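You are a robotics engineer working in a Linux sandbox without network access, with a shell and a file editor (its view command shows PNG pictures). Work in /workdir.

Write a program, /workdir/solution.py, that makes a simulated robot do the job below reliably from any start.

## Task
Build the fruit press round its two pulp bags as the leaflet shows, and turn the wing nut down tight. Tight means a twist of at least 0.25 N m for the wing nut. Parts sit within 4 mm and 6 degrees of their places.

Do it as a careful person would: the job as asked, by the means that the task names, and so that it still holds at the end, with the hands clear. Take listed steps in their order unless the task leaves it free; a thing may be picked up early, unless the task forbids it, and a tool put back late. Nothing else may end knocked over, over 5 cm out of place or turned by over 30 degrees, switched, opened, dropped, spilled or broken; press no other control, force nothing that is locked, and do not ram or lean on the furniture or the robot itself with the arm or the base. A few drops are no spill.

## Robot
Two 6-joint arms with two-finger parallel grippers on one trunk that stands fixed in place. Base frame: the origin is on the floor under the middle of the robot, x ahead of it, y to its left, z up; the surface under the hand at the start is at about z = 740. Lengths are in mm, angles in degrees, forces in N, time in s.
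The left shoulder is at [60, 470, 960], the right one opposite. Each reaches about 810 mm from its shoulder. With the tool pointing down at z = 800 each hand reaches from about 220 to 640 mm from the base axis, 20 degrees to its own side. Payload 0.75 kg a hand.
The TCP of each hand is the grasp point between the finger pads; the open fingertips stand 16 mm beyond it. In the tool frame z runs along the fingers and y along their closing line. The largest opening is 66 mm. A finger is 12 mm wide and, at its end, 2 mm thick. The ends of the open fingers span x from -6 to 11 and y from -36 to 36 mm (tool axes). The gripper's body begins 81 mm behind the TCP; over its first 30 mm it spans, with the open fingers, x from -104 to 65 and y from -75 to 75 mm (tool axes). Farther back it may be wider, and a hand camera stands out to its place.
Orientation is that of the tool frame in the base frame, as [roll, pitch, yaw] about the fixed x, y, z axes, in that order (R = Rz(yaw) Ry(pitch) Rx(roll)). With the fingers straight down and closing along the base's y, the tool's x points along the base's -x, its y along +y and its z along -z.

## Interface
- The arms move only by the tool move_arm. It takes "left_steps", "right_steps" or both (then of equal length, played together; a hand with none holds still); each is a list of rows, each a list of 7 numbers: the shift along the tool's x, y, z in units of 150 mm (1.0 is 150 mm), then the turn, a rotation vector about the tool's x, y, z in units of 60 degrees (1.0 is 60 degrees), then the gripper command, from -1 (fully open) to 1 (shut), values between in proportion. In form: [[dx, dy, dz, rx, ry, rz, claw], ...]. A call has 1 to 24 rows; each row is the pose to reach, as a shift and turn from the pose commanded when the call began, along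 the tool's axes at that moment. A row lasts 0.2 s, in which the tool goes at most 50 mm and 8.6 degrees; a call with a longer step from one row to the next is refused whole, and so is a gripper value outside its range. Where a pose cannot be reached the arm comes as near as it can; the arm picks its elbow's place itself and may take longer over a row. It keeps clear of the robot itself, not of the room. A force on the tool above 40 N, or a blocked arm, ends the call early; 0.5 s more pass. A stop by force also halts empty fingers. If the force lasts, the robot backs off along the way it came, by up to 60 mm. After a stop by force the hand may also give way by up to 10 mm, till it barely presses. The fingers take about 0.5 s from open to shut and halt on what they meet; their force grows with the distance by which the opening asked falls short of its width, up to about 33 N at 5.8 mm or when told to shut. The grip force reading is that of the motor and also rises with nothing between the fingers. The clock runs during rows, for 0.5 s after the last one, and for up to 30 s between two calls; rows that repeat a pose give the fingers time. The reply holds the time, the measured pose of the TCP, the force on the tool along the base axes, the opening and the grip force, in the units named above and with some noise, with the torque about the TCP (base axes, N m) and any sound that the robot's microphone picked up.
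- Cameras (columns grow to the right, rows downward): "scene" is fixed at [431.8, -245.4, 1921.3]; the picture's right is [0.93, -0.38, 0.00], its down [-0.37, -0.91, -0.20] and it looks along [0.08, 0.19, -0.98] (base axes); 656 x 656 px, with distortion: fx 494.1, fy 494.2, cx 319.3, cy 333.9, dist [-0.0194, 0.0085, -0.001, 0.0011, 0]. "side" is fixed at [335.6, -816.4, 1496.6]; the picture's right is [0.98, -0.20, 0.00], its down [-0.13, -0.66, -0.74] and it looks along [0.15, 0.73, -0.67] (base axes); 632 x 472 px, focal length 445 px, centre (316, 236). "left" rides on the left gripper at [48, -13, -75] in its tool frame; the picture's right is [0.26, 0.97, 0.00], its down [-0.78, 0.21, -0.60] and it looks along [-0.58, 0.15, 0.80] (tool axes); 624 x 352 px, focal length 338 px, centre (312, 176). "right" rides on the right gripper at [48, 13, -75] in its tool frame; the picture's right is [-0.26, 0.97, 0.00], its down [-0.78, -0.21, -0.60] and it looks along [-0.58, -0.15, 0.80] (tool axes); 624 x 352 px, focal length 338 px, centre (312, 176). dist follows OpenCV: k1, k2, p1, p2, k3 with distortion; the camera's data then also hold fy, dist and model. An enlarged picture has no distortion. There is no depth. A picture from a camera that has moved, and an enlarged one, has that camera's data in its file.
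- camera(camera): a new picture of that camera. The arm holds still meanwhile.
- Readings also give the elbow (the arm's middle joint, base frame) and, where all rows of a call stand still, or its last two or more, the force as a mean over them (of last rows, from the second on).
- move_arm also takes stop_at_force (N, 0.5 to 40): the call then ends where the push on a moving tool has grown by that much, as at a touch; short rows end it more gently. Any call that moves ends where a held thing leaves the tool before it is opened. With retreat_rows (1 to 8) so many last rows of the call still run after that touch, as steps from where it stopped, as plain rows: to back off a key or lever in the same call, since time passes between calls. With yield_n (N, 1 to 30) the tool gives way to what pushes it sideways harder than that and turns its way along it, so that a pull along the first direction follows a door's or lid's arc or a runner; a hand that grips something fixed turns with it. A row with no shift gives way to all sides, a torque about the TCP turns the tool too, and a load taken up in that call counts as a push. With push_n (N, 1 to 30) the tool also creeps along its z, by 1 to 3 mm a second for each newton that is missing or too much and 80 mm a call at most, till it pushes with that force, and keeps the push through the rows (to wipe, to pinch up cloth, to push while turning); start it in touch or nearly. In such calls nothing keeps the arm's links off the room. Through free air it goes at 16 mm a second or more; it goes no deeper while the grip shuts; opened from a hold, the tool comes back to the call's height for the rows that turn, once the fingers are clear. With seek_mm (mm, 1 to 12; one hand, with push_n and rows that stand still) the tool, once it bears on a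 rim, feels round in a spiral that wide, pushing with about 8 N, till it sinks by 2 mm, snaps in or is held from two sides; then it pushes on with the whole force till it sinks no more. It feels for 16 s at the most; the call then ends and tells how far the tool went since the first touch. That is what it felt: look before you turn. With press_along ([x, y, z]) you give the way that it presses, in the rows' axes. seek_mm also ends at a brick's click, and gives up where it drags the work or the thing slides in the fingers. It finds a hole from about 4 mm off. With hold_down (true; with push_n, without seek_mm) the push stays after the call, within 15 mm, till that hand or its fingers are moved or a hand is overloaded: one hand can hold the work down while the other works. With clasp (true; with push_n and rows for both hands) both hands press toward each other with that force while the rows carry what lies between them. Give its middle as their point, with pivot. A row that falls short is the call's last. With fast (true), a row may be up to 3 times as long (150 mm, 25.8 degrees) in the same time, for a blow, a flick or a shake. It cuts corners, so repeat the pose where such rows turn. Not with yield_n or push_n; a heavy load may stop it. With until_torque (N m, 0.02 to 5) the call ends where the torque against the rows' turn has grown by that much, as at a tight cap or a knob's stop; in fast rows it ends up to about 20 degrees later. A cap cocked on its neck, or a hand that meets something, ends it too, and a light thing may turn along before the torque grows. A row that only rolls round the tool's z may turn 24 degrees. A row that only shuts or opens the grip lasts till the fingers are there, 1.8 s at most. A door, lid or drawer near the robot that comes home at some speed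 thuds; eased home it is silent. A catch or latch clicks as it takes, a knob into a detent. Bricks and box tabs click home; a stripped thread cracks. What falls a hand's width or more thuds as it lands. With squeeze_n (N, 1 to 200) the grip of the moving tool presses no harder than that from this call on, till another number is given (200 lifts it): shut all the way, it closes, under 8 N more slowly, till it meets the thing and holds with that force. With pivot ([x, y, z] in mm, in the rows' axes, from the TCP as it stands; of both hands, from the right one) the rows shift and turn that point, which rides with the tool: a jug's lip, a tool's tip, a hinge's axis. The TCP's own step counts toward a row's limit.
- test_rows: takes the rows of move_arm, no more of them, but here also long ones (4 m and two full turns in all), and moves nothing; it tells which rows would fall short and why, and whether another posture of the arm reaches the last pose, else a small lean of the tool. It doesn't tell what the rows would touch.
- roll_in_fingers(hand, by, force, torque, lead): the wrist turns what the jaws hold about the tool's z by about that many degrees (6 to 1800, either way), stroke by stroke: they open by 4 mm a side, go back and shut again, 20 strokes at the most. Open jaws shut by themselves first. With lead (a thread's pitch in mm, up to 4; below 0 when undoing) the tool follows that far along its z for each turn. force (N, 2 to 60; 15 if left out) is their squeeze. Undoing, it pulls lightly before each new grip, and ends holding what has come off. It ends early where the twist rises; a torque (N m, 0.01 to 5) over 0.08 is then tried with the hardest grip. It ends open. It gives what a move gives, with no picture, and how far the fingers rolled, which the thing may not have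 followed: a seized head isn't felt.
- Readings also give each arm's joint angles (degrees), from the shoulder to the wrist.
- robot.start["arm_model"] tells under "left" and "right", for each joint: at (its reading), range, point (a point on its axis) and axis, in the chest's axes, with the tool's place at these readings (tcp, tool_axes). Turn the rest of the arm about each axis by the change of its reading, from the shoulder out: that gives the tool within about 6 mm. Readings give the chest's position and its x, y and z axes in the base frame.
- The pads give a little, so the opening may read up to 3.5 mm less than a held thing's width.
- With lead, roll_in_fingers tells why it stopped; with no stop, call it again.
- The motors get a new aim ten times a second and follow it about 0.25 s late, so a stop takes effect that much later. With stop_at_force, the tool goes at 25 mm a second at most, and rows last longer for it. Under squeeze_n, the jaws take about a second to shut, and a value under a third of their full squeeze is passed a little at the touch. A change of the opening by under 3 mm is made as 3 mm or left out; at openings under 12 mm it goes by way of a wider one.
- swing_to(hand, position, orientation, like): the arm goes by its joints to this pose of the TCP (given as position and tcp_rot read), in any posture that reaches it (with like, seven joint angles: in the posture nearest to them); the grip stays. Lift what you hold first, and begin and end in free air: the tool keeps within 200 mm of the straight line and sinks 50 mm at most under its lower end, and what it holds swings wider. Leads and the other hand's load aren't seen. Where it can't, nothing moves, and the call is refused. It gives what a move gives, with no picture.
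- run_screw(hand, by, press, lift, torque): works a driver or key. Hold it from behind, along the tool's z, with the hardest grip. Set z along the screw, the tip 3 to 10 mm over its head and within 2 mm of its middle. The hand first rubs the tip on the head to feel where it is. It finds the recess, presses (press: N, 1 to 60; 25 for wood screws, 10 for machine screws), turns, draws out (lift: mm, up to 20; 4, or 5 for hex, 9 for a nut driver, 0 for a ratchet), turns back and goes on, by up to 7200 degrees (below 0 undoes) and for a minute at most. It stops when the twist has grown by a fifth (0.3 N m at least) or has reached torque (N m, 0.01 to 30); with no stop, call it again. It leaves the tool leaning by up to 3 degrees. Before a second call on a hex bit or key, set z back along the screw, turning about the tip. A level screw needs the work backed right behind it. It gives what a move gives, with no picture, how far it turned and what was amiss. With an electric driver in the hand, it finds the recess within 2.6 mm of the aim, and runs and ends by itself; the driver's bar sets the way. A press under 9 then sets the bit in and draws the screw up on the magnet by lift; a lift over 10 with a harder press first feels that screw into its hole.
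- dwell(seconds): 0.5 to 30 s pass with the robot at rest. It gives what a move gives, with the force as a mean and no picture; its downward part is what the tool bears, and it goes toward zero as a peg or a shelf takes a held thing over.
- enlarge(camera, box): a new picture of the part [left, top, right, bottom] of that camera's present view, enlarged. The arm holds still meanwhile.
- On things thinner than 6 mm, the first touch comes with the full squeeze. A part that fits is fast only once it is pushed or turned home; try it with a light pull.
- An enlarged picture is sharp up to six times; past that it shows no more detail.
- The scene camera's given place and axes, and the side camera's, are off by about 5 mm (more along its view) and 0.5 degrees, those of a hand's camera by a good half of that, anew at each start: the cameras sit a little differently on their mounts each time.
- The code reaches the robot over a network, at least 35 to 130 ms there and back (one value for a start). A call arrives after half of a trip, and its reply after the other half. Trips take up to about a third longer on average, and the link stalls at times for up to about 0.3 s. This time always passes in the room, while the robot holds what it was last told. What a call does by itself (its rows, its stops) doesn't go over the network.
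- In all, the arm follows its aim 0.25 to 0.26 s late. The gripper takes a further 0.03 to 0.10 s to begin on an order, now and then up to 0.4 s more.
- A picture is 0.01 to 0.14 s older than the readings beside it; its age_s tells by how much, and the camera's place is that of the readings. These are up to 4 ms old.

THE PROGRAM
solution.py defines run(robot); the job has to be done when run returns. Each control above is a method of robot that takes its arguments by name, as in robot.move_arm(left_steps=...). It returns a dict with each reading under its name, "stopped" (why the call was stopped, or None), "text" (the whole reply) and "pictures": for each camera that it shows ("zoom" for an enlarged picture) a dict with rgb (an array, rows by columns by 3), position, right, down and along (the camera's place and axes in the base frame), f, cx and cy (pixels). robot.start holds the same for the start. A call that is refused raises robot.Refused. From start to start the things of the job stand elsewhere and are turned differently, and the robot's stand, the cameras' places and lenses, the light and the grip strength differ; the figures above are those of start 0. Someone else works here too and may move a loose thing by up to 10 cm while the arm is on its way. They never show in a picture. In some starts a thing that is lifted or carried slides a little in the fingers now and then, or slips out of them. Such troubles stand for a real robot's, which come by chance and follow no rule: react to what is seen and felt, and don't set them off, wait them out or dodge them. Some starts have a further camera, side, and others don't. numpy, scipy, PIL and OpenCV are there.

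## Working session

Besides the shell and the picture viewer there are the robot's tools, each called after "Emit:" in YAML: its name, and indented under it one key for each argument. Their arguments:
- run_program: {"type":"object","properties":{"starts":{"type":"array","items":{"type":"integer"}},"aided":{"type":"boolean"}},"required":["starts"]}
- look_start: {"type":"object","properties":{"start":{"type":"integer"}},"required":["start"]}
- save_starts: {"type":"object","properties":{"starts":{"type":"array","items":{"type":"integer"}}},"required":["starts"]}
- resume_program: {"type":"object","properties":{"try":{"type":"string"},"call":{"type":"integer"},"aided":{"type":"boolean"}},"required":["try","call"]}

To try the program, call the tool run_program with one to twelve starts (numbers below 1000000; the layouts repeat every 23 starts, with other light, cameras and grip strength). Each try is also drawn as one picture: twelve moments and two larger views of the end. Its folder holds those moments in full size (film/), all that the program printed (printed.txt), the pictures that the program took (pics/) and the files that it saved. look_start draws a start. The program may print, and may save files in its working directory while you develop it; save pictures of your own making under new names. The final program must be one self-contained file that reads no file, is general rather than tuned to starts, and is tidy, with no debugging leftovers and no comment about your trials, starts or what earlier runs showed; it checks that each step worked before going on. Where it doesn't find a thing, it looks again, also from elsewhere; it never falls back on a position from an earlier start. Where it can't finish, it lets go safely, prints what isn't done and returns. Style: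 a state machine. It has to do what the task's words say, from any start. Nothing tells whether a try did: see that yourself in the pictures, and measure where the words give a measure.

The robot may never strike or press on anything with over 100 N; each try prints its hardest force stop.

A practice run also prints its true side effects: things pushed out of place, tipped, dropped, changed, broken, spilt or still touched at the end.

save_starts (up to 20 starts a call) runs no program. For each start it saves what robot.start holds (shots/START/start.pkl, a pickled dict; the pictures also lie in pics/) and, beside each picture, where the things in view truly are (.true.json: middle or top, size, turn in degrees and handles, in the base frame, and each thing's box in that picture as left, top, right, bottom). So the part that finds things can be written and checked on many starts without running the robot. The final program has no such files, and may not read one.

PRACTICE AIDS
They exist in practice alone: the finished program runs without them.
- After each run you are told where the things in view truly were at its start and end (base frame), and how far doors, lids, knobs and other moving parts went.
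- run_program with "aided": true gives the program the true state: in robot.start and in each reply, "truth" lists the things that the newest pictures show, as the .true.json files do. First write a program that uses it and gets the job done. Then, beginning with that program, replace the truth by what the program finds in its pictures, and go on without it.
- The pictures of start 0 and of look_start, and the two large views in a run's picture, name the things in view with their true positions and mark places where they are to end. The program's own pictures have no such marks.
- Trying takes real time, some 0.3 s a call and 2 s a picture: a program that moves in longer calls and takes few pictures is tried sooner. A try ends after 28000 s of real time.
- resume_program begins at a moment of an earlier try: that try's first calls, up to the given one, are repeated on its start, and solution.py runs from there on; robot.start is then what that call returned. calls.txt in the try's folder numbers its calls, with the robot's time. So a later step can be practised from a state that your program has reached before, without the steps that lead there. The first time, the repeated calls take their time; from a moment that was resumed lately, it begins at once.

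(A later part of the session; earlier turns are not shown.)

```bash
cd /workdir && cat src/75_nut.py src/80_machine.py tmp/m_exp.py tmp/q4.py
```

```text
# ---------------------------------------------------------------- turning the wing nut

CRANK_RADIUS, CRANK_HEIGHT, FINGERTIP = 36.0, 11.5, np.array([5.5, 0, 12])


def look_at_nut(cell, turned):
    """Measures the nut, which should have gone clockwise by an angle; gives the angle that it went."""
    nut = cell.built[-1]
    before = inv(cell.press) @ nut.pose
    nut.pose = nut.pose @ turn(Z, -turned)
    views = cell.press_views()
    seen = cell.measure(nut, views, shift(nut.middle), (0.7, 0.7, 1.2, 0.5, 0.5, 8), (1, 1, 2, 0.5, 0.5, 45),
                        bodies(cell.built[:-1]))
    if seen.quality < CLEAR_FIT:
        raise Trouble("the nut does not show clearly")
    nut.pose = seen.pose
    went = azimuth(before[:, 0]) - azimuth((inv(cell.press) @ nut.pose)[:, 0])
    return turned + (went - turned + 90) % 180 - 90


def inward(azimuths, pitch, flip):
    """Tool orientations that point at the spindle from some azimuths, pitched down."""
    return turn(Z, azimuths) @ turn(Y, -90 - pitch) @ turn(Z, flip)


def crank_path(arm, nut, pitch, flip):
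    """Tool poses by which the shut fingers push a wing from the arm's side of the spindle to the far side;
    gives them with the angle that the nut turns."""
    home = azimuth(arm.shoulder - nut.middle)
    wing = (azimuth(nut.pose[:, 0]) - home + 125) % 180 - 125
    angles = np.append(np.linspace(wing + 38, -150, 12), -132)
    tips = nut.middle + CRANK_RADIUS * heading(home + angles) + CRANK_HEIGHT * Z
    tools = shift(tips) @ inward(home + np.interp(angles, (-150, 55), (-50, 30)), pitch, flip) @ shift(-FINGERTIP)
    return np.array([shift(38 * Z) @ tools[0], *tools, shift(38 * Z) @ tools[-1]]), wing + 165


def plan_cranking(cell):
    """The arm, pitch and flip for cranking, with the readings at the start."""
    styles = list(itertools.product((0, 10, 20, 30), (0, 180)))
    options = []
    for arm in cell.arms:
        nut = Part(NUT, shift(cell.built[-1].middle - 14 * Z) @ turn(Z, azimuth(arm.shoulder - cell.built[-1].middle) + 50))
        scores, q = appraise(arm, np.array([crank_path(arm, nut, *style)[0] for style in styles]), 0.0,
                             cell.obstacles(cell.built[-1]))
        options += [(scores[i], arm, styles[i], q[i]) for i in ranked(scores, 1)]
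    if not options:
        raise Trouble("no hand can crank the nut")
    return max(options, key=lambda option: option[0])[1:]


def thread_left(cell):
    """The gap between the nut and the plate."""
    plate, nut = cell.built[-2:]
    return nut.middle[2] - 13 - plate.middle[2] - 6


def crank_nut(cell, gap, strokes):
    """Spins the nut down with a fingertip, half a turn a stroke, till only a gap is left."""
    arm, style, q = plan_cranking(cell)
    nut = cell.built[-1]
    sweep = [q]
    for tool in crank_path(arm, nut, *style)[0][::2]:
        sweep.append(arm.joints(tool, sweep[-1]))
    arm.set_jaws(0)
    cell.travel(arm, sweep[1], sweep)
    cell.watch(cell.other(arm), nut.edges.points[::3], bodies(cell.built[:-1]) + arm.solids(sweep[-1]),
               Solids.union(arm.solids(q) for q in sweep))
    look_at_nut(cell, 0)
    for _ in range(strokes):
        if thread_left(cell) < gap:
            break
        path, angle = crank_path(arm, nut, *style)
        arm.glide(path[0], pace=25, spin=7)
        arm.glide(*path[1:], spin=7, free=False)
        if look_at_nut(cell, angle) < angle - 45:
            break


def plan_twisting(cell, most):
    """The best arm and tool poses to grip the nut's hub and twist it by up to an angle, with the way in."""
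    nut, options = cell.built[-1], []
    grasps = np.array([shift(height * Z) @ inward(side, pitch, flip) @ shift(-PAD) for side in (0, 180)
                       for pitch in (0, 10, 20, 35, 50) for flip in (0, 180) for height in (0, 4)])
    for arm, angle in itertools.product(cell.arms, np.linspace(most, 15, 5)):
        tools = nut.pose @ turn(Z, np.linspace(0, -angle, 7)) @ grasps[:, None]
        scores, q = appraise(arm, tools, 44.0, cell.obstacles(nut))
        options += [(scores[i] + angle / 8, arm, tools[i], q[i], angle) for i in ranked(scores, 2)]
    for _, arm, tools, q, angle in sorted(options, key=lambda option: -option[0]):
        way = way_out(arm, tools[0], q, 44.0, cell.obstacles(), [Z])
        if way:
            return arm, inv(nut.pose) @ tools[0], way, angle
    raise Trouble("no hand can grip the nut")


def twist_nut(cell, most, torque):
    """Grips the nut's hub and twists it, by up to an angle or till the torque has grown so much.
    Gives the angle that the nut went and whether the torque ended the twist."""
    arm, grasp, way, angle = plan_twisting(cell, most)
    nut, other = cell.built[-1], cell.other(arm)
    arm.set_jaws(44)
    sweep = [arm.joints(nut.pose @ turn(Z, -part * angle) @ grasp, way.q[0]) for part in (0, 0.5, 1)]
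    cell.travel(arm, way.q[-1], sweep)
    cell.watch(other, nut.edges.points[::3], bodies(cell.built[:-1]) + arm.solids(sweep[0]),
               Solids.union(arm.solids(q) for q in [*sweep, *way.q]))
    arm.glide(shift(way.shifts[0]) @ nut.pose @ grasp)
    look_at_nut(cell, 0)
    start = shift(nut.middle) @ turn(Z, azimuth(nut.pose[:, 0]))
    arm.glide(start @ grasp, pace=10)
    arm.settle(start @ grasp, PAD, 1.2)
    arm.set_jaws(0)
    gripped, stopped = arm.tool, False
    try:
        arm.glide(*(start @ turn(Z, -np.linspace(0, angle, int(angle / 6) + 2)[1:]) @ inv(start) @ gripped), spin=2.1, free=False,
                  until_torque=torque)
    except Stopped:
        stopped = True
    turned = -twist(arm.tool @ inv(gripped))[5]
    arm.set_jaws(44)
    back_off(cell, arm, [Z])
    return look_at_nut(cell, turned), stopped


# ---------------------------------------------------------------- the state machine

class State(enum.Enum):
    (START, SURVEY, CHOOSE, PICK, CARRY, HAND_OVER, PUT, LAY_DOWN, CHECK, CRANK, TIGHTEN, RECOVER, FINISH, END) = range(14)


class Builder:
    """Works through the leaflet. Each state is a method that returns the next state."""
    PATIENCE = 8

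    def __init__(self, robot):
        self.cell, self.jobs, self.tight = Cell(robot), list(LEAFLET), False
        self.plan = self.values = self.placed = None
        self.surveys = self.passes = self.troubles = self.mishaps = 0
        self.failures = []

    @property
    def job(self):
        return self.jobs[0].at(self.cell.press)

    @property
    def holder(self):
        return next((arm for arm in self.cell.arms if arm.load), None)

    def run(self, state=State.START):
        while state is not State.END:
            try:
                state = getattr(self, state.name.lower())()
            except Trouble as trouble:
                print(f"{state.name}: {trouble}")
                self.troubles += 1
                state = State.END if state is State.FINISH else State.RECOVER if self.troubles < self.PATIENCE else State.FINISH

    def start(self):
        self.cell.find_press()
        return State.SURVEY

    def survey(self):
        self.surveys += 1
        self.cell.survey(30 * heading(137 * self.surveys) * (self.surveys > 1))
        return State.CHOOSE

    def rate_grasps(self):
        self.values = {arm: self.job.values(arm, self.cell.obstacles()) for arm in self.cell.arms}

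    def choose(self):
        cell, job = self.cell, self.job
        parts = [part for part in cell.loose if part.kind is job.kind]
        if not parts:
            raise Trouble(f"no {job.kind.name} is in view")
        self.rate_grasps()
        for styles in (SQUARE, ASKEW):
            self.plan = plan_picking(cell.arms, parts, job, self.values, cell.obstacles, styles, self.failures)
            if self.plan:
                return State.PICK
        raise Trouble(f"no {job.kind.name} can be taken")

    def pick(self):
        self.passes = self.mishaps = 0
        self.failures.append(self.plan.tool)
        pick(self.cell, self.plan)
        self.failures.pop()
        return State.CARRY

    def carry(self):
        arm, other, obstacles = self.holder, self.cell.other(self.holder), self.cell.obstacles()
        if self.mishaps >= 3:
            return State.LAY_DOWN
        self.plan = plan_putting(arm, arm.load, arm.width, self.job, obstacles)
        poor = not self.passes and self.plan and self.plan.score < self.values[other].max() - PASSING - 2
        if poor or (not self.plan and self.passes < 3):
            passing = plan_passing(arm, arm.load, arm.width, other, self.values[other], obstacles)
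            if passing:
                self.plan = passing
                return State.HAND_OVER
        return State.PUT if self.plan else State.LAY_DOWN

    def hand_over(self):
        hand_over(self.cell, self.holder, *self.plan)
        self.passes += 1
        return State.CARRY

    def put(self):
        self.placed = put(self.cell, self.holder, self.job, self.plan)
        return State.CHECK

    def lay_down(self):
        self.troubles += 1
        lay_down(self.cell, self.holder)
        return State.CHOOSE if self.troubles < self.PATIENCE else State.FINISH

    def check(self):
        part = self.placed
        seen = inspect(self.cell, part)
        if seen.quality < CLEAR_FIT:
            raise Trouble(f"the {part.kind.name} does not show in its place")
        error = twist(inv(part.pose) @ seen.pose)
        if np.linalg.norm(error[:3]) > 4 or np.linalg.norm(error[3:5 if part.kind in (SLEEVE, HOOP, NUT) else 6]) > 6:
            self.cell.loose.append(seen)
            self.troubles += 1
            print(f"the {part.kind.name} does not sit right")
            return State.CHOOSE if self.troubles < self.PATIENCE else State.FINISH
        self.cell.built.append(seen)
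        self.jobs.pop(0)
        self.troubles = 0
        return State.CHOOSE if self.jobs else State.CRANK

    def crank(self):
        return State.TIGHTEN

    def tighten(self):
        return State.FINISH

    def recover(self):
        cell = self.cell
        self.mishaps += 1
        for arm in sorted(cell.arms, key=lambda arm: arm.load is not None):
            other = cell.other(arm)
            near = other.solids() + (other.held.solids if other.load else Solids())
            if arm.room(arm.q, cell.obstacles() + GROUND + near) < 15:
                if not arm.load:
                    arm.set_jaws(max(arm.opening, min(arm.width + 2 * STAND_OFF, FULL_OPENING)))
                back_off(cell, arm, [Z] if arm.load else backward(arm.tool), near)
        if self.holder:
            check_hold(self.holder)
            return State.CARRY
        return State.START if cell.scene is None else State.SURVEY if self.jobs else State.CRANK

    def finish(self):
        if self.holder:
            lay_down(self.cell, self.holder)
        for arm in self.cell.arms:
            self.cell.park(arm)
        print("not done: " + ", ".join(job.kind.name for job in self.jobs) if self.jobs else "the press is built")
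        return State.END


def run(robot):
    Builder(robot).run()
def main(b):
    s=which(b.cell.robot); LOG('start',s); L=LEAFLET; D.cap=640
    def crank():
        bare=len(b.cell.built)<4
        if s not in (20,2): crank_nut(b.cell,-1e3 if bare else 1.6,8 if bare else 24)
        return State.TIGHTEN
    def tighten():
        ends=0
        for i in range(8 if s!=20 else 40):
            went,stopped=twist_nut(b.cell,100,0.5); LOG('twisted',went,stopped)
            ends+=stopped and went<10
            if ends==2: break
        return State.FINISH
    b.crank,b.tighten=crank,tighten
    b.jobs={23:L[:14],26:L[:14],13:L[-1:],2:L[:1]+L[-1:],6:L[12:],11:L[12:],20:L[12:],1:L[12:],10:L[12:],16:L[12:],19:L[12:],36:L[1:14]}[s]
    if s in (1,10,16,19):
        ch=b.choose
        def choose():
            keep=b.cell.loose; lying=[p for p in keep if p.kind is BAG and abs(p.pose[2,2])<.7]
            if lying and b.troubles<4:
                for p in keep:
                    if p.kind is BAG and p not in lying: p.quality=-3
            else:
                for p in keep: p.quality=max(p.quality,.5)
            return ch()
        b.choose=choose
    b.PATIENCE=5; b.run()
from dv import *
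K={k.name:k for k in KINDS}
class R: pass
for l in (0,1,3,13):
    o=pickle.load(open('/workdir/tmp/data.pkl','rb'))[l]; r=R(); r.start=dev.start(l); c=Cell(r)
    for a in c.arms: k=o['hands'][a.hand][2]; a.calibration.base=k.base; a.calibration.values=k.values; a.q=PARKED.copy()
    c.built+=[Part(j.kind,j.goals[0]) for j in LEAFLET]
    a,st,q=plan_cranking(c); print(l,a.hand,st,q.round())
    out=[]
    for yaw in range(0,180,20):
        c.built[-1].pose=shift(976*Z)@turn(Z,yaw)
        try: a,g,w,an=plan_twisting(c,100); out.append(f'{yaw}:{a.hand[0]}{an:.0f}p{np.degrees(np.arcsin(-g[2,2])):.0f}')
        except Trouble as t: out.append(f'{yaw}:none')
    print(out)
```

```bash
cd /workdir && cat src/40_arm_model.py src/45_arm.py src/55_leaflet.py src/20_kit.py
```

```text
# ---------------------------------------------------------------- the arms' geometry

HANDS = ("left", "right")
SIDE = {"left": 1, "right": -1}
OTHER = {"left": "right", "right": "left"}
OFFSET, UPPER_ARM, FOREARM, HAND = 59.55, 300.0, 300.0, 199.75
LOWEST = np.array([-175, -103, 21, -177, -103, -177.0])
HIGHEST = np.array([175, 70, 177, 177, 125, 177.0])
PARKED = np.array([0, -60, 122, 0, 112, 0.0])
FULL_OPENING = 66.0
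TRUNK = Solids.union([Solids.box((-250, 212), (-620, 620), (700, 866)),
                      *(Solids.prism(circle(100, 8) + (60, y), 830, 1010) for y in (-470, 470))])


def links(hand, q):
    """The frames of the six joints and of the tool, in the robot's base frame."""
    side = SIDE[hand]
    T = shift((60, 470 * side, 960))
    frames = []
    for joint, (step, axis) in enumerate((((0, 0, 0), -side * Z), ((0, 0, 0), Y), ((OFFSET, 0, UPPER_ARM), Y),
                                          ((0, 0, 0), -side * X), ((FOREARM, 0, 0), Y), ((0, 0, 0), -side * X))):
        T = T @ pose(rot(np.multiply.outer(q[..., joint] - 90 * (joint == 2), axis)), step)
        frames.append(T)
    return frames + [T @ pose(rot(90 * Y), HAND * X)]


def forward(hand, q):
    return links(hand, q)[-1]


def axes(hand, frames):
    """The direction and a point of each joint's axis."""
    signs = (-SIDE[hand], 1, 1, -SIDE[hand], 1, -SIDE[hand])
    return (np.stack([s * T[..., :3, c] for T, s, c in zip(frames, signs, (2, 1, 1, 0, 1, 0))], -2),
            np.stack([T[..., :3, 3] for T in frames[:6]], -2))


def jacobian(hand, q):
    """Shift of the TCP and turn of the tool for one degree of each joint, along the base axes."""
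    frames = links(hand, q)
    axis, point = axes(hand, frames)
    lever = np.radians(np.cross(axis, frames[-1][..., None, :3, 3] - point))
    return np.concatenate([lever, axis], -1).swapaxes(-1, -2)


def gravity(hand, q, load=0.0):
    """The torque (N m) of the links' weight and of a load (kg) at the TCP about each joint."""
    frames = links(hand, q)
    axis, point = axes(hand, frames)
    torque = np.zeros(q.shape)
    for joint, mass, place in ((1, 0.79, (21, 0, 226)), (3, 0.73, (187, 0, 0)), (5, 0.96, (103, 0, 18)),
                               (5, load, (HAND, 0, 0))):
        lever = apply(frames[joint], np.array([place], float)) - point
        moment = lever[..., 0] * axis[..., 1] - lever[..., 1] * axis[..., 0]
        torque[..., :joint + 1] += 9.81e-3 * mass * moment[..., :joint + 1]
    return torque


def inverse(hand, T):
    """Both wrist postures (second last axis) for tool poses in the base frame; NaN beyond reach."""
    side = -SIDE[hand]
    wrist = T[..., :3, 3] - HAND * T[..., :3, 2] - (60, -470 * side, 960)
    span, upper = np.linalg.norm(wrist, axis=-1), np.hypot(OFFSET, UPPER_ARM)
    crook = np.arctan2(OFFSET, UPPER_ARM)
    waist = np.arctan2(wrist[..., 1], wrist[..., 0])
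    with np.errstate(invalid="ignore"):
        shoulder = (np.arccos(wrist[..., 2] / span) - crook
                    - np.arccos((upper ** 2 + span ** 2 - FOREARM ** 2) / (2 * upper * span)))
        elbow = np.pi + crook - np.arccos((upper ** 2 + FOREARM ** 2 - span ** 2) / (2 * upper * FOREARM))
    forearm = (rot(np.multiply.outer(np.degrees(waist), Z))
               @ rot(np.multiply.outer(np.degrees(shoulder + elbow) - 90, Y)))
    M = forearm.swapaxes(-1, -2) @ T[..., :3, :3] @ rot(-90 * Y)
    return np.degrees(np.stack([np.stack([
        side * waist, shoulder, elbow, side * np.arctan2(flip * M[..., 1, 0], -flip * M[..., 2, 0]),
        flip * np.arccos(np.clip(M[..., 0, 0], -1, 1)), side * np.arctan2(flip * M[..., 0, 1], flip * M[..., 0, 2]),
    ], -1) for flip in (1, -1)], -2))


def joints_near(hand, q, T):
    """The joint angles close to q that give the tool pose T (base frame)."""
    for _ in range(3):
        now, J = forward(hand, q), jacobian(hand, q)
        error = np.append(T[:3, 3] - now[:3, 3], twist(T @ inv(now))[3:])
        q = q + np.linalg.solve(J.T @ J + 0.002 * np.eye(6), J.T @ error)
    return q


class Calibration:
    """Where an arm truly is for its joint readings, learnt from the poses that its camera finds.

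    The unknowns are the pose of the arm's base, an offset of each joint, how far the joints
    bend under weight, and the camera's seat on the hand.
    """
    SIGMAS = np.array([11, 11, 4, 0.5, 0.5, 0.9, 0.6, 0.6, 0.8, 3.5, 2.2, 4.5, 0.02, 0.03, 0.1, 0.1,
                       3, 3, 3, 0.35, 0.35, 0.35])
    SCATTER = spread([0.35] * 3 + [0.08] * 3)

    def __init__(self, hand, mount):
        self.hand, self.base, self.given_mount = hand, np.eye(4), mount
        self.values = np.zeros(len(self.SIGMAS))
        self.covariance = spread(self.SIGMAS)
        self.sightings = []

    def placement(self, values):
        shoulder = shift((60, 470 * SIDE[self.hand], 960))
        return self.base @ shoulder @ motion(values[..., :6]) @ inv(shoulder)

    def bend(self, q, values):
        softness = np.zeros(values.shape[:-1] + (6,))
        softness[..., 1:5] = values[..., 12:16]
        return values[..., 6:12] + softness * (gravity(self.hand, q) - [0, 7, 4, 0, 0, 0])

    @property
    def mount(self):
        return self.given_mount @ motion(self.values[16:])

    def frames(self, q):
        placement = self.placement(self.values)
        return [placement @ T for T in links(self.hand, q + self.bend(q, self.values))]

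    def tool(self, q):
        return self.frames(q)[-1]

    def joints(self, T):
        """The readings (two wrist postures) at which the tool has the world pose T; NaN where it cannot."""
        q = inverse(self.hand, inv(self.placement(self.values)) @ T)
        q = (q - self.bend(q, self.values) + 180) % 360 - 180
        return np.where(((q > LOWEST) & (q < HIGHEST)).all(-1, keepdims=True), q, np.nan)

    def camera(self, q):
        """The camera's poses at the readings q, and how they change with each unknown."""
        values = self.values + 1e-3 * np.vstack([np.zeros(len(self.values)), np.eye(len(self.values))])[:, None]
        T = (self.placement(values) @ forward(self.hand, q + self.bend(q, values))
             @ self.given_mount @ motion(values[..., 16:]))
        return T[0], twist(inv(T[0]) @ T[1:]).transpose(1, 2, 0) / 1e-3

    def expect(self, q):
        """The camera's pose at the readings q, with its covariance."""
        T, J = self.camera(q[None])
        return T[0], J[0] @ self.covariance @ J[0].T + self.SCATTER

    def learn(self, q, T, information):
        weight = information @ np.linalg.inv(np.eye(6) + self.SCATTER @ information)
        self.sightings = self.sightings[:10] + self.sightings[10:][-40:] + [(q, T, weight)]
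        readings, found, weights = map(np.array, zip(*self.sightings))
        prior = np.linalg.inv(spread(self.SIGMAS))
        for step in range(3):
            T, J = self.camera(readings)
            error = twist(inv(T) @ found)[..., None]
            misfit = error.swapaxes(1, 2) @ weights @ error
            weighted = J.swapaxes(1, 2) @ weights / (1 + misfit * (step > 0) / 20)
            self.covariance = np.linalg.inv((weighted @ J).sum(0) + prior)
            self.values = self.values + self.covariance @ ((weighted @ error).sum(0)[:, 0] - prior @ self.values)


# ---------------------------------------------------------------- the hands' shape

# The outline of a finger: for each z, from and to which x it goes and its outer face beyond the pad's.
FINGER = np.array([(16, 0.5, 10.5, 2), (0, -6, 11.5, 9), (-35, -19, 17, 23), (-62, -27, 28, 26), (-78, -20, 22, 26)])
FINGER_SLANT = 0.085
PAD = np.array([5.5, 0, 11])


def finger_points(zs, across):
    """Points on the inner and outer face of the finger on the +y side, with the jaws shut."""
    low, high, outer = (np.interp(-zs, -FINGER[:, 0], FINGER[:, i]) for i in (1, 2, 3))
    return np.array([(x, y, z) for z, a, b, o in zip(zs, low, high, outer)
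                     for x in np.linspace(a, b, across) for y in (FINGER_SLANT * (16 - z), o)])


FINGER_SOLID = Solids.union(Solids.hull(finger_points(FINGER[i:i + 2, 0], 2)) for i in range(len(FINGER) - 1))
HAND_SOLID = Solids.union([Solids.box((-33, 30), (-75, 75), (-106, -78)), Solids.box((-104, -33), (-22, 22), (-130, -85)),
                           Solids.box((-36, 30), (-38, 38), (-215, -106)), Solids.box((25, 65), (-25, 25), (-92, -69))])
FOREARM_SOLID = Solids.box((0, FOREARM + 20), (-32, 32), (-32, 32))
UPPER_ARM_SOLID = Solids.box((-40, 80), (-45, 45), (-60, UPPER_ARM + 30))


def finger_solids(opening):
    finger = FINGER_SOLID.at(shift(opening / 2 * Y))
    return finger + finger.at(np.diag([1.0, -1, 1, 1]))


def fill_hand():
    """Balls that fill a gripper with a margin: x, y, z, radius and the side of the jaw that they ride on."""
    dots = np.vstack([finger_points(np.array([16, 10, 3, -5.0]), 2), finger_points(np.array([-14, -24, -34.0]), 3),
                      finger_points(np.array([-46, -58, -70.0]), 4)])
    balls = [(x, side * y, z, 0.5 + 0.05 * (16 - z), side) for x, y, z in dots for side in (1, -1)]
    balls += [(x, y, -92, 21, 0) for x in (-17, 14) for y in np.linspace(-63, 63, 7)]
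    balls += [(x, y, z, 22, 0) for x, z in ((-89, -99), (-92, -117), (-70, -107)) for y in (-9, 9)]
    balls += [(53, y, -80, 18, 0) for y in (-13, 13)]
    return np.array(balls + [(-45, 0, -116, 22, 0), (-5, 0, -120, 33, 0), (0, 0, -155, 47, 0), (0, 0, -195, 41, 0)])


HAND_BALLS = fill_hand()
FOREARM_BALLS = np.array([(x, 0, 0, 38) for x in range(0, 281, 40)], float)


def hand_points(tools, opening):
    """The middles of a gripper's balls, for tool poses and openings."""
    return apply(tools, HAND_BALLS[:, :3] + np.multiply.outer(opening / 2, np.outer(HAND_BALLS[:, 4], Y)))


# ---------------------------------------------------------------- driving an arm

def read_pose(reply, hand):
    return pose(Rotation.from_euler("xyz", reply[f"{hand}_tcp_rot"], degrees=True).as_matrix(), reply[f"{hand}_position"])


class Slack:
    """How far the soft joints come to rest from their aim: they sag under weight and stick within a band.

    A Kalman filter for each joint follows an offset and the width of that band.
    """
    SAG = np.array([0, 0.135, 0.11, 0.2, 0.1, 0.2])
    SOFTNESS = np.degrees(1 / np.array([65, 120, 150, 20, 60, 15]))
    NOISE = np.array([0.07, 0.14, 0.22, 0.14, 0.2, 0.25])
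    DRIFT = np.array([0.0003, 0.002, 0.002, 0.001, 0.001, 0.001])

    def __init__(self, hand):
        self.hand, self.weight = hand, 0.0
        self.state = np.column_stack([np.zeros(6), [0.12, 0.85, 0.35, 0.33, 0.33, 0.2]])
        self.covariance = np.array([spread([sigma, sigma]) for sigma in self.NOISE])

    def carry(self, weight):
        self.covariance[:, 0, 0] += (self.SOFTNESS * [0, 2, 1, 0.3, 0.5, 0.1] * (weight - self.weight)) ** 2
        self.weight = weight

    def ways(self, change):
        return np.clip(change / self.NOISE, -1, 1)

    def lag(self, q, change):
        """Reading minus aim, at the end of a change of the joints."""
        own = gravity(self.hand, q)
        sag = self.SAG * own + self.SOFTNESS * (gravity(self.hand, q, self.weight) - own)
        return sag + self.state[:, 0] - self.state[:, 1] * self.ways(change)

    def learn(self, aim, q, change, travel):
        self.covariance[:, 0, 0] += np.minimum(self.DRIFT * travel, self.NOISE) ** 2 + (0.25 * self.NOISE) ** 2
        row = np.column_stack([np.ones(6), -self.ways(change)])
        gain = (self.covariance @ row[..., None])[..., 0]
        variance = (gain * row).sum(1) + self.NOISE ** 2
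        moved = np.abs(change) > self.NOISE
        self.state += gain * (moved * (q - aim - self.lag(q, change)) / variance)[:, None]
        self.covariance -= gain[:, :, None] * gain[:, None] * (moved / variance)[:, None, None]


class Arm:
    """One arm with its gripper and camera. What it holds is load, a Part whose pose is in the tool frame."""

    def __init__(self, robot, hand):
        self.robot, self.hand = robot, hand
        self.aim = read_pose(robot.start, hand)
        self.calibration = Calibration(hand, inv(self.aim) @ camera_pose(robot.start["pictures"][hand]))
        self.slack, self.claw, self.load, self.width = Slack(hand), -1.0, None, 0.0
        self.sample = View.of(robot.start["pictures"][hand], np.eye(4))
        self.read(robot.start)

    def read(self, reply):
        rough = np.delete(reply[f"{self.hand}_joint angles"], 2)
        self.q = joints_near(self.hand, rough, read_pose(reply, self.hand))
        self.opening = reply[f"{self.hand}_opening"]
        self.force, self.moment = np.array(reply[f"{self.hand}_contact_force"]), np.array(reply[f"{self.hand}_moment"])

    @property
    def tool(self):
        return self.calibration.tool(self.q)

    @property
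    def shoulder(self):
        return self.calibration.frames(self.q)[0][:3, 3]

    @property
    def held(self):
        """The load where it is in the world."""
        return Part(self.load.kind, self.tool @ self.load.pose)

    def hold(self, load):
        self.load = load
        self.slack.carry(load.kind.weight if load else 0.0)

    def solids(self, q=None, opening=None):
        """The arm's bodies, without its load."""
        frames = self.calibration.frames(self.q if q is None else q)
        hand = finger_solids(self.opening if opening is None else opening) + HAND_SOLID
        return hand.at(frames[6]) + FOREARM_SOLID.at(frames[2]) + UPPER_ARM_SOLID.at(frames[1])

    def room(self, q, obstacles, most=30.0):
        """How far the hand, its load and the forearm are from the obstacles at the readings q."""
        frames = self.calibration.frames(q)
        points = [hand_points(frames[6], self.opening), apply(frames[2], FOREARM_BALLS[:, :3])]
        radii = [HAND_BALLS[:, 3], FOREARM_BALLS[:, 3]]
        if self.load:
            points.append(apply(frames[6] @ self.load.pose, self.load.kind.dots))
            radii.append(np.zeros(len(self.load.kind.dots)))
        return obstacles.gap(np.concatenate(points, -2), np.concatenate(radii), most).min(-1)

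    def joints(self, T, near):
        """The readings for a tool pose, in the wrist posture of the readings near."""
        both = self.calibration.joints(T)
        apart = np.nan_to_num(np.abs(both - near).max(-1), nan=np.inf)
        if apart.min() > 90:
            raise Trouble(f"a pose is out of the {self.hand} arm's reach")
        return both[apart.argmin()]

    def swing(self, *stops):
        """Goes through the readings stops by the joints."""
        aims = [joints_near(self.hand, self.q, self.aim)]
        for before, q in zip([self.q, *stops], stops):
            aim = q - self.slack.lag(q, q - before)
            way = forward(self.hand, np.linspace(aims[-1], aim, 41))
            steps = np.linalg.norm(twist(inv(way[:-1]) @ way[1:]).reshape(-1, 2, 3), axis=2)
            count = int(max((40 * steps / [46, 8]).max(), np.abs(aim - aims[-1]).max() / 12)) + 1
            aims += [*np.linspace(aims[-1], aim, count + 1)[1:], aim]
        self.play(forward(self.hand, np.array(aims[1:])))
        if np.abs(self.q - stops[-1]).max() > 12:
            self.aim = forward(self.hand, self.q)
            raise Trouble(f"the {self.hand} arm did not get where it was sent")

    def play(self, aims, **options):
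        """Sends the tool through aims (base frame), one for each row."""
        for first in range(0, len(aims), 24):
            steps = twist(inv(self.aim) @ aims[first:first + 24]) / [150, 150, 150, 60, 60, 60]
            rows = np.c_[steps, np.full(len(steps), self.claw)].tolist()
            try:
                reply = self.robot.move_arm(**{f"{self.hand}_steps": rows}, **options)
            except self.robot.Refused as refusal:
                raise Trouble(f"the {self.hand} arm refused a move: {refusal}")
            self.read(reply)
            self.aim = forward(self.hand, self.q) if reply["stopped"] else aims[first:first + 24][-1]
            if reply["stopped"]:
                raise Stopped(f"the {self.hand} arm stopped: {reply['stopped']}")

    def glide(self, *tools, pace=14.0, spin=4.0, free=True, **options):
        """Moves the tool on straight lines through world poses, by up to pace mm and spin degrees a row.
        Free: it touches nothing."""
        path, changes, here = [self.q], [], self.tool
        for T in tools:
            step, first = twist(inv(here) @ T), len(path) - 1
            count = int(max(np.linalg.norm(step[:3]) / pace, np.linalg.norm(step[3:]) / spin)) + 1
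            for stop in between(here, T, np.arange(1, count + 1) / count):
                path.append(self.joints(stop, path[-1]))
                changes.append(path[-1] - path[max(first, len(path) - 1 - int(20 / pace + 1))])
            here = T
        aims = path[1:] - self.slack.lag(np.array(path[1:]), np.array(changes))
        self.play(forward(self.hand, np.vstack([aims, aims[-1]])), **options)
        if free:
            self.slack.learn(aims[-1], self.q, changes[-1], np.abs(path[-1] - path[0]).sum())

    def miss(self, T, point):
        """Where a point (tool frame) is, from where it would be with the tool at T."""
        return (self.tool - T)[:3] @ np.append(point, 1)

    def settle(self, T, point, tolerance, tries=4):
        """Aims at T again until a point (tool frame) is near enough; height counts less."""
        for _ in range(tries):
            if np.linalg.norm(self.miss(T, point) * [1, 1, 0.4]) < tolerance:
                break
            self.glide(T)

    def lower(self, T, point):
        """Lowers the tool to T, pushing a little where it stays high; tells whether a point (tool frame) got there."""
        push = 0.0
        for _ in range(3):
            self.glide(shift(-push * Z) @ T, pace=7, free=False)
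            miss = self.miss(T, point)
            if not 2.5 < miss[2] < 9:
                break
            push += min(miss[2], 5)
        return miss[2] < 3.5 and np.hypot(*miss[:2]) < 7

    def set_jaws(self, opening, squeeze=200):
        self.claw = float(np.clip(1 - 2 * opening / FULL_OPENING, -1, 1))
        self.play(np.array([self.aim] * 2), squeeze_n=squeeze)

    def sight(self, tool, opening, part, cover):
        """How many stretches of a part's edges the camera would see with the tool at a pose."""
        self.sample.T, self.sample.cover = tool @ self.calibration.mount, finger_solids(opening).grown(2).at(tool)
        return self.sample.shown(part.edges, cover + part.core).sum()

    def picture(self, cover=Solids()):
        """A view from the hand's camera, placed by the calibration."""
        picture = self.robot.camera(camera=self.hand)["pictures"][self.hand]
        self.q = joints_near(self.hand, self.q, camera_pose(picture) @ inv(self.calibration.given_mount))
        view = View.of(picture, np.eye(4))
        view.q, view.opening, view.others = self.q, self.opening, cover
        return self.place(view)

    def place(self, view):
        """Gives one of this arm's views the pose that the calibration expects."""
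        view.T, view.doubt = self.calibration.expect(view.q)
        view.cover = finger_solids(view.opening).grown(2).at(self.calibration.tool(view.q)) + view.others
        return view

    def calibrate(self, view, built, cover=Solids()):
        """Learns from the fixed things in one of this arm's views; tells whether it showed them clearly."""
        fit = locate_camera(self.place(view), built, cover)
        if fit:
            self.calibration.learn(view.q, view.T, fit.information)
            view.cover = finger_solids(view.opening).grown(2).at(view.T @ inv(self.calibration.mount)) + view.others
        return fit is not None


# ---------------------------------------------------------------- the leaflet

def about_spindle(angle, radius, height):
    return turn(Z, angle) @ shift((radius, 0, height))


LEAFLET = [
    Job(SLEEVE, about_spindle(0, 0, 858), 164, [(3, 0), (25, -1.5), (50, -4)], 0.8),
    *(Job(STAVE, about_spindle(angle, 58.3, 852), 27, [(2, 0), (12, -1), (16, -3)], 0.7)
      for angle in (18, -18, 54, -54, 90, -90, 126, -126, 162, -162)),
    Job(HOOP, about_spindle(0, 0, 907), 15, [(0, 0), (4, -1), (8, -2)], 0.8),
    *(Job(BAG, about_spindle(angle, 31.2, 861), 99, [(28, 0), (36, -1), (48, -3)], 1.0) for angle in (0, 180)),
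    *(Job(BOARD, about_spindle(angle, 30.2, 915), 13, [(1, 0), (4, -1), (7, -2.5)], 0.8) for angle in (90, -90)),
    *(Job(BLOCK, about_spindle(angle, 21.5, 938), 3, [(0, 0)], 0.8) for angle in (0, 180)),
    Job(PLATE, about_spindle(0, 0, 956), 32, [(0, 0), (5, -1)], 0.8),
    Job(NUT, about_spindle(np.arange(0, 180, 30), 0, 987.2), 8, [(2, 0)], 0.6),
]


# ---------------------------------------------------------------- the bench

TABLE, MAT, RACK, FLOOR, SPINDLE_TOP = 740.0, 752.0, 776.0, 818.0, 982.0
MAT_OUTLINE = oblong(330, 860) + [-50, 0]
SOCKETS = [oblong(39.4, 19.2) + [38.2 + x, 258.2 + y] for x in (-33, 33) for y in range(-92, 93, 46)]

GROUND = Solids.box((-255, 600), (-590, 590), (TABLE - 40, TABLE)) + Solids.prism(MAT_OUTLINE, TABLE - 10, MAT)
RACK_SOLID = Solids.union(Solids.prism(outline, MAT - 10, RACK) for outline in SOCKETS)
BENCH = GROUND + RACK_SOLID
BENCH_EDGES = Edges.union([Edges.wall(MAT_OUTLINE, 0, MAT, "top", 16),
                           *(Edges.wall(outline, 0, RACK, "top", 14) for outline in SOCKETS)])
TABLE_EDGES = Edges.wall(oblong(900, 1180) + [195, 0], 0, TABLE, "top", 30)
```

```bash
cd /workdir && cat src/50_planner.py
```

```text
# ---------------------------------------------------------------- planning moves

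STAND_OFF, LET_GO, PASSING, FIRM = 5.0, 2.5, 5.0, -4.9
LIFT = np.array([0, -1.0, 0, 0, 0, 0])
AROUND = heading(np.arange(0, 360, 18))


def comfort(q):
    """Zero for an easy posture, less near a straight elbow or wrist or a joint's end, -inf for none."""
    elbow, wrist = q[..., 2], np.abs(q[..., 4])
    spare = np.minimum(q - LOWEST, HIGHEST - q).min(-1)
    strain = np.maximum(45 - elbow, 0) / 7 + np.maximum(30 - wrist, 0) / 5 + np.maximum(15 - spare, 0) / 5
    return np.where((spare > 5) & (wrist > 12), -strain, -np.inf)


def postures(arm, tools):
    """The joint angles along short tool paths (path, stop) in both wrist postures, and each path's comfort."""
    q = arm.calibration.joints(tools)
    return q, np.where((np.abs(np.diff(q, axis=1)) > 50).any((1, 3)), -np.inf, comfort(q).min(1))


def hand_room(tools, openings, obstacles, most=5.0):
    """How far a gripper is from the obstacles; its fingertips may brush the ground."""
    points = hand_points(tools, openings)
    ground = GROUND.gap(points, HAND_BALLS[:, 3], most).min(-1)
    return np.minimum(obstacles.gap(points, HAND_BALLS[:, 3], most).min(-1), 4 + 2 * ground)


def appraise(arm, tools, openings, obstacles):
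    """A score for each short tool path (path, stop), with the joint angles at its first stop."""
    q, ease = postures(arm, tools)
    ease = ease - 0.002 * np.abs(np.nan_to_num(q[:, 0] - arm.q)).max(-1)
    openings, room = np.broadcast_to(openings, tools.shape[:2]), np.where(np.isfinite(ease).any(1), 5.0, 0.0)
    for stop in range(tools.shape[1]):
        live = room > 0
        room[live] = np.minimum(room[live], hand_room(tools[live, stop], openings[live, stop], obstacles))
    return np.where(room > 0, ease.max(1) + room, -np.inf), q[np.arange(len(q)), 0, ease.argmax(1)]


def ranked(scores, most):
    """The indices of the best finite scores."""
    order = np.argsort(-scores)[:most]
    return order[np.isfinite(scores[order])]


class Way:
    """A way out of a tight spot: two shifts from it, and the joint angles at the spot and after each shift."""

    def __init__(self, shifts, q, score):
        self.shifts, self.q, self.score = shifts, q, score

    def outward(self, tool):
        return shift(self.shifts) @ tool


def way_out(arm, tool, q, opening, obstacles, liked, load=None):
    """The roomiest Way from a tool pose, in one of the liked directions if they are free; None if there is none."""
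    posture, obstacles = int(q[4] < 0), obstacles + GROUND
    points, radii = hand_points(tool, opening), HAND_BALLS[:, 3]
    if load:
        points = np.vstack([points, apply(tool @ load.pose, load.kind.dots)])
        radii = np.append(radii, np.zeros(len(load.kind.dots)))
    sunk = np.minimum(obstacles.gap(points, radii, 0), 0)
    first_choice = [[35 * way, 70 * way] for way in unit(liked)]
    others = [[50 * way, 115 * way] for way in unit([*liked, *(AROUND[::2] + 3 * Z)])]
    others += [[35 * way, 70 * way] for way in unit([*(AROUND + 0.3 * Z), *(AROUND + 1.3 * Z)])]
    others += [[far * way + 2 * Z, (far + 10) * way + 56 * Z] for far in (28, 65) for way in AROUND]
    for shifts in (np.array(first_choice), np.array(others)):
        first, last = shifts[:, :1], shifts[:, 1:]
        stops = np.hstack([first * [[0.15], [0.4], [0.7], [1]], first + (last - first) * [[0.3], [0.65], [1]]])
        angles, ease = postures(arm, shift(np.hstack([0 * first, stops])) @ tool)
        live = np.nonzero(np.isfinite(ease[:, posture]))[0]
        for stop in (1, 3):
            live = live[(obstacles.gap(points + stops[live, stop, None], radii, 0) - sunk).min(-1) > -1]
        gaps = (obstacles.gap(points + stops[live][:, :, None], radii, 25) - sunk).min(-1)
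        wanted = 1 + 0.3 * np.linalg.norm(stops[live], axis=2)
        scores = 4 * (np.minimum(gaps / wanted, 1).mean(1) - 1) + 0.3 * ease[live, posture] - 0.2 * live / len(shifts)
        for i in ranked(np.where((gaps.min(1) > -1) & (gaps[:, -1] > 12), scores, -np.inf), 1):
            return Way(shifts[live[i]], angles[live[i], [0, 4, 7], posture], scores[i])
    return None


def passable(arm, corners, obstacles):
    """Whether the arm stays clear between postures; near the ends it may be as close as it is there."""
    q = np.vstack([np.linspace(a, b, int(np.abs(b - a).max() / 3) + 2) for a, b in zip(corners, corners[1:])])
    room = arm.room(q, obstacles)
    gone = np.append(0, np.cumsum(np.abs(np.diff(q, axis=0)) @ [8, 8, 6, 2, 3, 1]))
    needed = [end - 2 + 0.08 * np.maximum(far - 150, 0) for end, far in ((room[0], gone), (room[-1], gone[-1] - gone))]
    return (room >= np.minimum(26, np.minimum(*needed))).all() and ((q > LOWEST) & (q < HIGHEST)).all()


def clearings(arm, q, obstacles):
    """Postures near q, with more room, that the arm reaches without coming closer to anything."""
    steps = np.random.default_rng(0).normal(size=(90, 6)) * [7, 6, 9, 9, 9, 9] + 9 * LIFT
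    room = arm.room(q + steps[:, None] * np.linspace(0, 1, 6)[:, None], obstacles, 60)
    return q + steps[ranked(np.where(room.min(1) > np.minimum(room[:, 0] - 2, 26), room.mean(1), -np.inf), 4)]


def route(arm, goal, obstacles):
    """Postures through which the arm can swing to the readings goal; None if none are found."""
    start, middle, random = arm.q, (arm.q + goal) / 2, np.random.default_rng(0)

    def detours():
        yield []
        yield from ([q + up * LIFT] for up in (8, 16, 28) for q in (start, goal, middle))
        yield from ([start + a * LIFT, goal + b * LIFT] for a, b in ((8, 8), (16, 16), (6, 20), (20, 6), (28, 28)))
        ends = list(itertools.product(clearings(arm, start, obstacles), clearings(arm, goal, obstacles)))
        yield from ends
        for scatter in (0, 1, 1, 1):
            yield from ([a, middle + 25 * LIFT + scatter * random.normal(size=6) * [18, 12, 18, 25, 25, 25], b] for a, b in ends)

    return next(([*vias, goal] for vias in detours() if passable(arm, [start, *vias, goal], obstacles)), None)


def viewpoint(arm, eyes, target, worth, obstacles, upright=0.0):
    """The readings for the best place of the arm's camera to look at a target. worth rates the eyes;
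    upright is the merit of a picture in which tall things show between the fingers."""
    along = unit(target - eyes)
    right = unit(np.cross(along, Z + 0.01 * X))
    cameras = pose(np.stack([right, np.cross(along, right), along], -1), eyes)
    rolls = np.arange(0, 360, 20)
    q = arm.calibration.joints(cameras[:, None] @ turn(Z, rolls) @ inv(arm.calibration.mount))
    scores = comfort(q) - 0.01 * np.abs(np.nan_to_num(q - arm.q)).max(-1) - 2 * (q[..., 2] < 36)
    scores += upright * np.abs(heading(rolls)[:, :1])
    for eye, usable in enumerate(np.isfinite(scores).any((1, 2))):
        scores[eye] += worth(eyes[eye]) if usable else 0
    best = q.reshape(-1, 6)[ranked(scores.ravel(), 400)]
    for some in np.array_split(best, 10):
        for q in some[arm.room(some, obstacles + GROUND) > 24]:
            return q
    return None


# ---------------------------------------------------------------- planning grasps

class Grasps:
    """The tool's poses in a part's frame that take hold of it: poses[twin, grasp], with widths and merits."""

    def __init__(self, kind):
        def frame(axis, middle):
            across = unit(np.cross(axis, np.roll(axis, 1)))
            return pose(np.column_stack([across, axis, np.cross(across, axis)]), middle)

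        rows = [(frame(axis, middle) @ turn(Y, lean) @ turn(Z, flip) @ shift(-PAD - shallow * Z), width, merit - shallow / 2)
                for axis, middle, width, merit in kind.pinches
                for lean in range(0, 360, kind.lean) for flip in (0, 180) for shallow in (0, 3)]
        poses, widths, merits = map(np.array, zip(*rows))
        key = np.einsum("tgij,ij->tg", kind.twins[:, None] @ poses, np.sqrt(np.arange(2, 18)).reshape(4, 4)).min(0)
        keep = np.isin(np.arange(len(key)), np.unique(key.round(4), return_index=True)[1])
        keep &= kind.solids.gap(hand_points(poses, widths + 2 * STAND_OFF), HAND_BALLS[:, 3], 1).min(1) > 0
        keep &= kind.solids.distance(hand_points(poses, widths), 1).min(1) > -1.5
        self.poses, self.widths, self.merits = kind.twins[:, None] @ poses[keep], widths[keep], merits[keep]

    @staticmethod
    @functools.cache
    def of(kind):
        return Grasps(kind)


class Job:
    """A place for a part: any of some goals. entry: how high above it the part is still free. drops: the
    heights above it at which the part may be let go, with their merits. play: how far off it may be aimed."""

    def __init__(self, kind, goals, entry, drops, play):
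        self.kind, self.goals, self.entry, self.drops, self.play = kind, goals.reshape(-1, 4, 4), entry, drops, play

    def at(self, T):
        return Job(self.kind, T @ self.goals, self.entry, self.drops, self.play)

    @property
    def poised(self):
        return self.entry + 4

    def appraise(self, arm, tools, widths, drop, obstacles):
        """Scores and joint angles for the tool poses that hold the part at a goal, letting go at the height drop."""
        heights = [drop, self.poised, (drop + self.poised) / 2][:2 + (self.poised - drop > 40)]
        openings = np.reshape(widths, (-1, 1)) + 2 * LET_GO * (np.arange(len(heights)) == 0)
        return appraise(arm, shift(np.outer(heights, Z)) @ tools[:, None], openings, obstacles)

    def values(self, arm, obstacles):
        """How good each of the kind's grasps is for this job."""
        grasps = Grasps.of(self.kind)
        tools = (self.goals[:, None, None] @ grasps.poses).reshape(-1, 4, 4)
        widths, values = np.resize(grasps.widths, len(tools)), np.full(len(tools), -np.inf)
        for drop, merit in self.drops:
            left = (values < merit + 3) & (np.resize(grasps.merits, len(tools)) > FIRM)
            values[left] = np.maximum(values[left], self.appraise(arm, tools[left], widths[left], drop, obstacles)[0] + merit)
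        return values.reshape(-1, len(grasps.widths)).max(0) + grasps.merits


class Taking:
    """How an arm takes a part: the tool in the part's frame as it comes (approach) and once the jaws have
    squared the part (grasp), the opening before and the width after, and the way in."""

    def __init__(self, arm, part, approach, grasp, opening, width, q, score):
        self.arm, self.part, self.approach, self.grasp = arm, part, approach, grasp
        self.opening, self.width, self.q, self.score = opening, width, q, score
        self.way = None

    @property
    def tool(self):
        return self.part.pose @ self.approach

    def find_way(self, obstacles):
        self.way = way_out(self.arm, self.tool, self.q, self.opening, obstacles + self.part.solids, backward(self.tool))
        return self.way is not None and max(self.arm.sight(tool, self.opening, self.part, obstacles)
                                            for tool in self.way.outward(self.tool)) >= 10


class Putting:
    """How an arm sets a part down: the goal, the height of letting go, and the ways in and out."""

    def __init__(self, goal, drop, way_in, way_back, score):
        self.goal, self.drop, self.way_in, self.way_back, self.score = goal, drop, way_in, way_back, score


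def backward(tool):
    """The directions in which open fingers best come and go; the first keeps the work in the camera's view."""
    return [0.35 * tool[:3, 0] - tool[:3, 2], -tool[:3, 2], Z]


def plan_putting(arm, load, width, job, obstacles):
    """The best Putting for a load as it is held; None if there is none."""
    goals, options = (job.goals[:, None] @ load.kind.twins).reshape(-1, 4, 4), []
    for drop, merit in job.drops:
        scores, q = job.appraise(arm, goals @ inv(load.pose), width, drop, obstacles)
        options += [(scores[i] + merit, goals[i], drop, q[i]) for i in ranked(scores, 3)]
    for score, goal, drop, q in sorted(options, key=lambda option: -option[0])[:5]:
        low, high = shift([drop * Z, job.poised * Z]) @ goal @ inv(load.pose)
        way_in = way_out(arm, high, q, width, obstacles, [Z], load)
        way_back = way_in and way_out(arm, low, q, width + 2 * LET_GO, obstacles + load.kind.solids.at(goal), backward(low))
        if way_back:
            return Putting(goal, drop, way_in, way_back, score + way_in.score)
    return None


def laying(arm, kind, obstacles):
    """A Job that lays a part on any free spot of the mat."""
    spots = np.array(list(itertools.product(range(-170, 70, 45), SIDE[arm.hand] * np.arange(150, 400, 45), [0])))
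    goals = (shift(spots)[:, None] @ turn(Z, np.arange(0, 360, 30)) @ kind.rests[0]).reshape(-1, 4, 4)
    points = apply(goals, kind.outline)
    room = np.where(GROUND.distance(points * [1, 1, 0] + (MAT - 1) * Z, 1).max(1) < 0, obstacles.distance(points).min(1), 0)
    return Job(kind, goals[np.argsort(-room)[:max(12, min(120, (room > 25).sum()))]], 8, [(0, 0), (4, -2)], 3.0)


def plan_passing(giver, load, width, taker, values, obstacles):
    """Where a giver holds its load for the taker (readings), and the taker's Taking; None if there is no way."""
    grasps = Grasps.of(load.kind)
    twin, index = np.nonzero(np.broadcast_to(values > values.max() - 6, grasps.poses.shape[:2]))
    tools, openings = load.pose @ grasps.poses[twin, index], grasps.widths[index] + 2 * STAND_OFF
    hand, room = finger_solids(width + 2 * STAND_OFF) + HAND_SOLID, np.full(len(tools), 8.0)
    for back, away in ((0, 0), (25, 0), (0, 25), (60, 0), (0, 60)):
        live = room > 2
        points = hand_points(shift(away * Z) @ tools[live] @ shift(-back * Z), openings[live])
        room[live] = np.minimum(room[live], hand.gap(points, HAND_BALLS[:, 3], 8).min(1))
    worth = np.where(room > 2, values[index] + 0.6 * room - 2 * tools[:, 2, 2], -np.inf)

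    spots = apply(giver.calibration.base, np.array(list(itertools.product((330, 380), (-70, 0, 70), (920, 1000)))))
    turns = (turn(Z, -SIDE[giver.hand] * np.arange(-20, 141, 20))[:, None, None]
             @ turn(Y, np.arange(60, 181, 20))[:, None] @ turn(Z, np.arange(0, 360, 30))).reshape(-1, 4, 4)
    holds = shift(np.resize(spots, (len(turns) + 1, 3))[np.random.default_rng(0).permutation(len(turns))]) @ turns
    holds = holds @ shift(-load.middle)
    q_giver, ease = postures(giver, holds[:, None] @ shift([0 * Z, -60 * Z]))
    ease = ease - 0.006 * np.abs(np.nan_to_num(q_giver[:, 0] - giver.q)).max(-1)
    good = ranked(ease.max(1), len(holds))
    good = good[(hand_room(holds[good], width, obstacles, 25) > 24)
                & (obstacles.distance(apply(holds[good] @ load.pose, load.kind.outline), 30).min(1) > 25)]
    holds, q_giver, ease = holds[good], q_giver[good, 0, ease[good].argmax(1)], ease[good].max(1)

    for i in ranked(worth, 40)[::4]:
        scores, q_taker = appraise(taker, holds[:, None] @ tools[i] @ shift([0 * Z, -60 * Z]), openings[i], obstacles.grown(15))
        scores = scores + ease - 0.002 * holds[:, 2, 3]
        for k in ranked(scores, 3):
            grasp = grasps.poses[twin[i], index[i]]
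            taking = Taking(taker, Part(load.kind, holds[k] @ load.pose), grasp, grasp, openings[i],
                            grasps.widths[index[i]], q_taker[k], values[index[i]])
            if taking.find_way(obstacles + giver.solids(q_giver[k], width)):
                return q_giver[k], taking
    return None


def pinned(part, obstacles):
    """Whether something lies on a part or stands over it."""
    points = apply(part.pose, part.kind.dots)
    sunk = np.minimum(obstacles.distance(points, 0), 0)
    return (obstacles.distance(points + 9 * Z, 0) - sunk).min() < -2


def pick_options(arm, part, obstacles, yaw, lean, stand_off):
    """For each grasp of a part, the best way to come at it: score, tool pose, twin, opening and joint angles.

    The hand comes turned about the vertical by yaw, and leaning toward its shoulder by lean.
    """
    grasps, skew = Grasps.of(part.kind), np.hypot(yaw, lean)
    tools = part.pose @ grasps.poses
    if skew:
        outward = part.middle - arm.shoulder
        pinches = tools @ shift(PAD)
        pinches[..., :3, :3] = rot(lean * unit(np.cross(outward, Z))) @ rot(yaw * Z) @ pinches[..., :3, :3]
        tools, obstacles = pinches @ shift(-PAD), obstacles + part.solids
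    openings = np.minimum(grasps.widths + 2 * stand_off + 0.5 * skew, FULL_OPENING)
    scores, q = appraise(arm, tools.reshape(-1, 1, 4, 4) @ shift([0 * Z, -25 * Z]),
                         np.tile(openings, len(tools))[:, None], obstacles)
    best = scores.reshape(tools.shape[:2]).argmax(0), np.arange(len(openings))
    return (scores.reshape(tools.shape[:2])[best] - 0.12 * abs(yaw) - 0.2 * lean, tools[best], grasps.poses[best],
            openings, q.reshape(tools.shape[:2] + (6,))[best])


SQUARE = [(0, 0, STAND_OFF)]
ASKEW = [(0, 0, 3)] + [(yaw, lean, 3) for yaw in (0, -13, 13, -26, 26) for lean in (0, 12, 24) if yaw or lean]


def likeness(tools, others):
    """How many of the other tool poses are much like each of the tools."""
    return sum((np.linalg.norm(tools[:, :3, 3] - T[:3, 3], axis=1) < 20) & (np.abs(tools[:, :3, 1] @ T[:3, 1]) > 0.9)
               & (tools[:, :3, 2] @ T[:3, 2] > 0.95) for T in others)


def plan_picking(arms, parts, job, values, surroundings, styles, failures):
    """The best Taking of one of the parts that lets the job be done, if need be by way of the other hand.

    values[arm] rates the grasps for the job; surroundings(part) gives the obstacles without that part;
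    failures are tool poses that did not work. Parts beside the press go first, while they can be got at.
    """
    grasps, options = Grasps.of(job.kind), []
    for part, (arm, other), style in itertools.product(parts, (arms, arms[::-1]), styles):
        if np.linalg.norm(part.middle - arm.shoulder) > 830:
            continue
        obstacles = surroundings(part)
        scores, tools, squared, openings, q = pick_options(arm, part, obstacles, *style)
        beside = np.hypot(*part.middle[:2]) < 200 and part.middle[0] > -60
        scores = scores + 8 * min(part.quality, 0.7) - 10 * pinned(part, obstacles) - 4 * likeness(tools, failures) + 6 * beside
        for taker, total in ((None, scores + values[arm]), (other, scores + grasps.merits + values[other].max() - PASSING)):
            options += [(Taking(arm, part, inv(part.pose) @ tools[i], squared[i], openings[i], grasps.widths[i], q[i],
                                total[i]), taker) for i in ranked(total, 18)[::3]]
    for taking, taker in sorted(options, key=lambda option: -option[0].score)[:30]:
        arm, obstacles, load = taking.arm, surroundings(taking.part), Part(job.kind, inv(taking.grasp))
        if (taking.find_way(obstacles)
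                and way_out(arm, taking.tool, taking.q, taking.width, obstacles, [Z], Part(job.kind, inv(taking.approach)))
                and (plan_passing(arm, load, taking.width, taker, values[taker], obstacles) if taker
                     else plan_putting(arm, load, taking.width, job, obstacles))):
            taking.passed = taker is not None
            return taking
    return None
```

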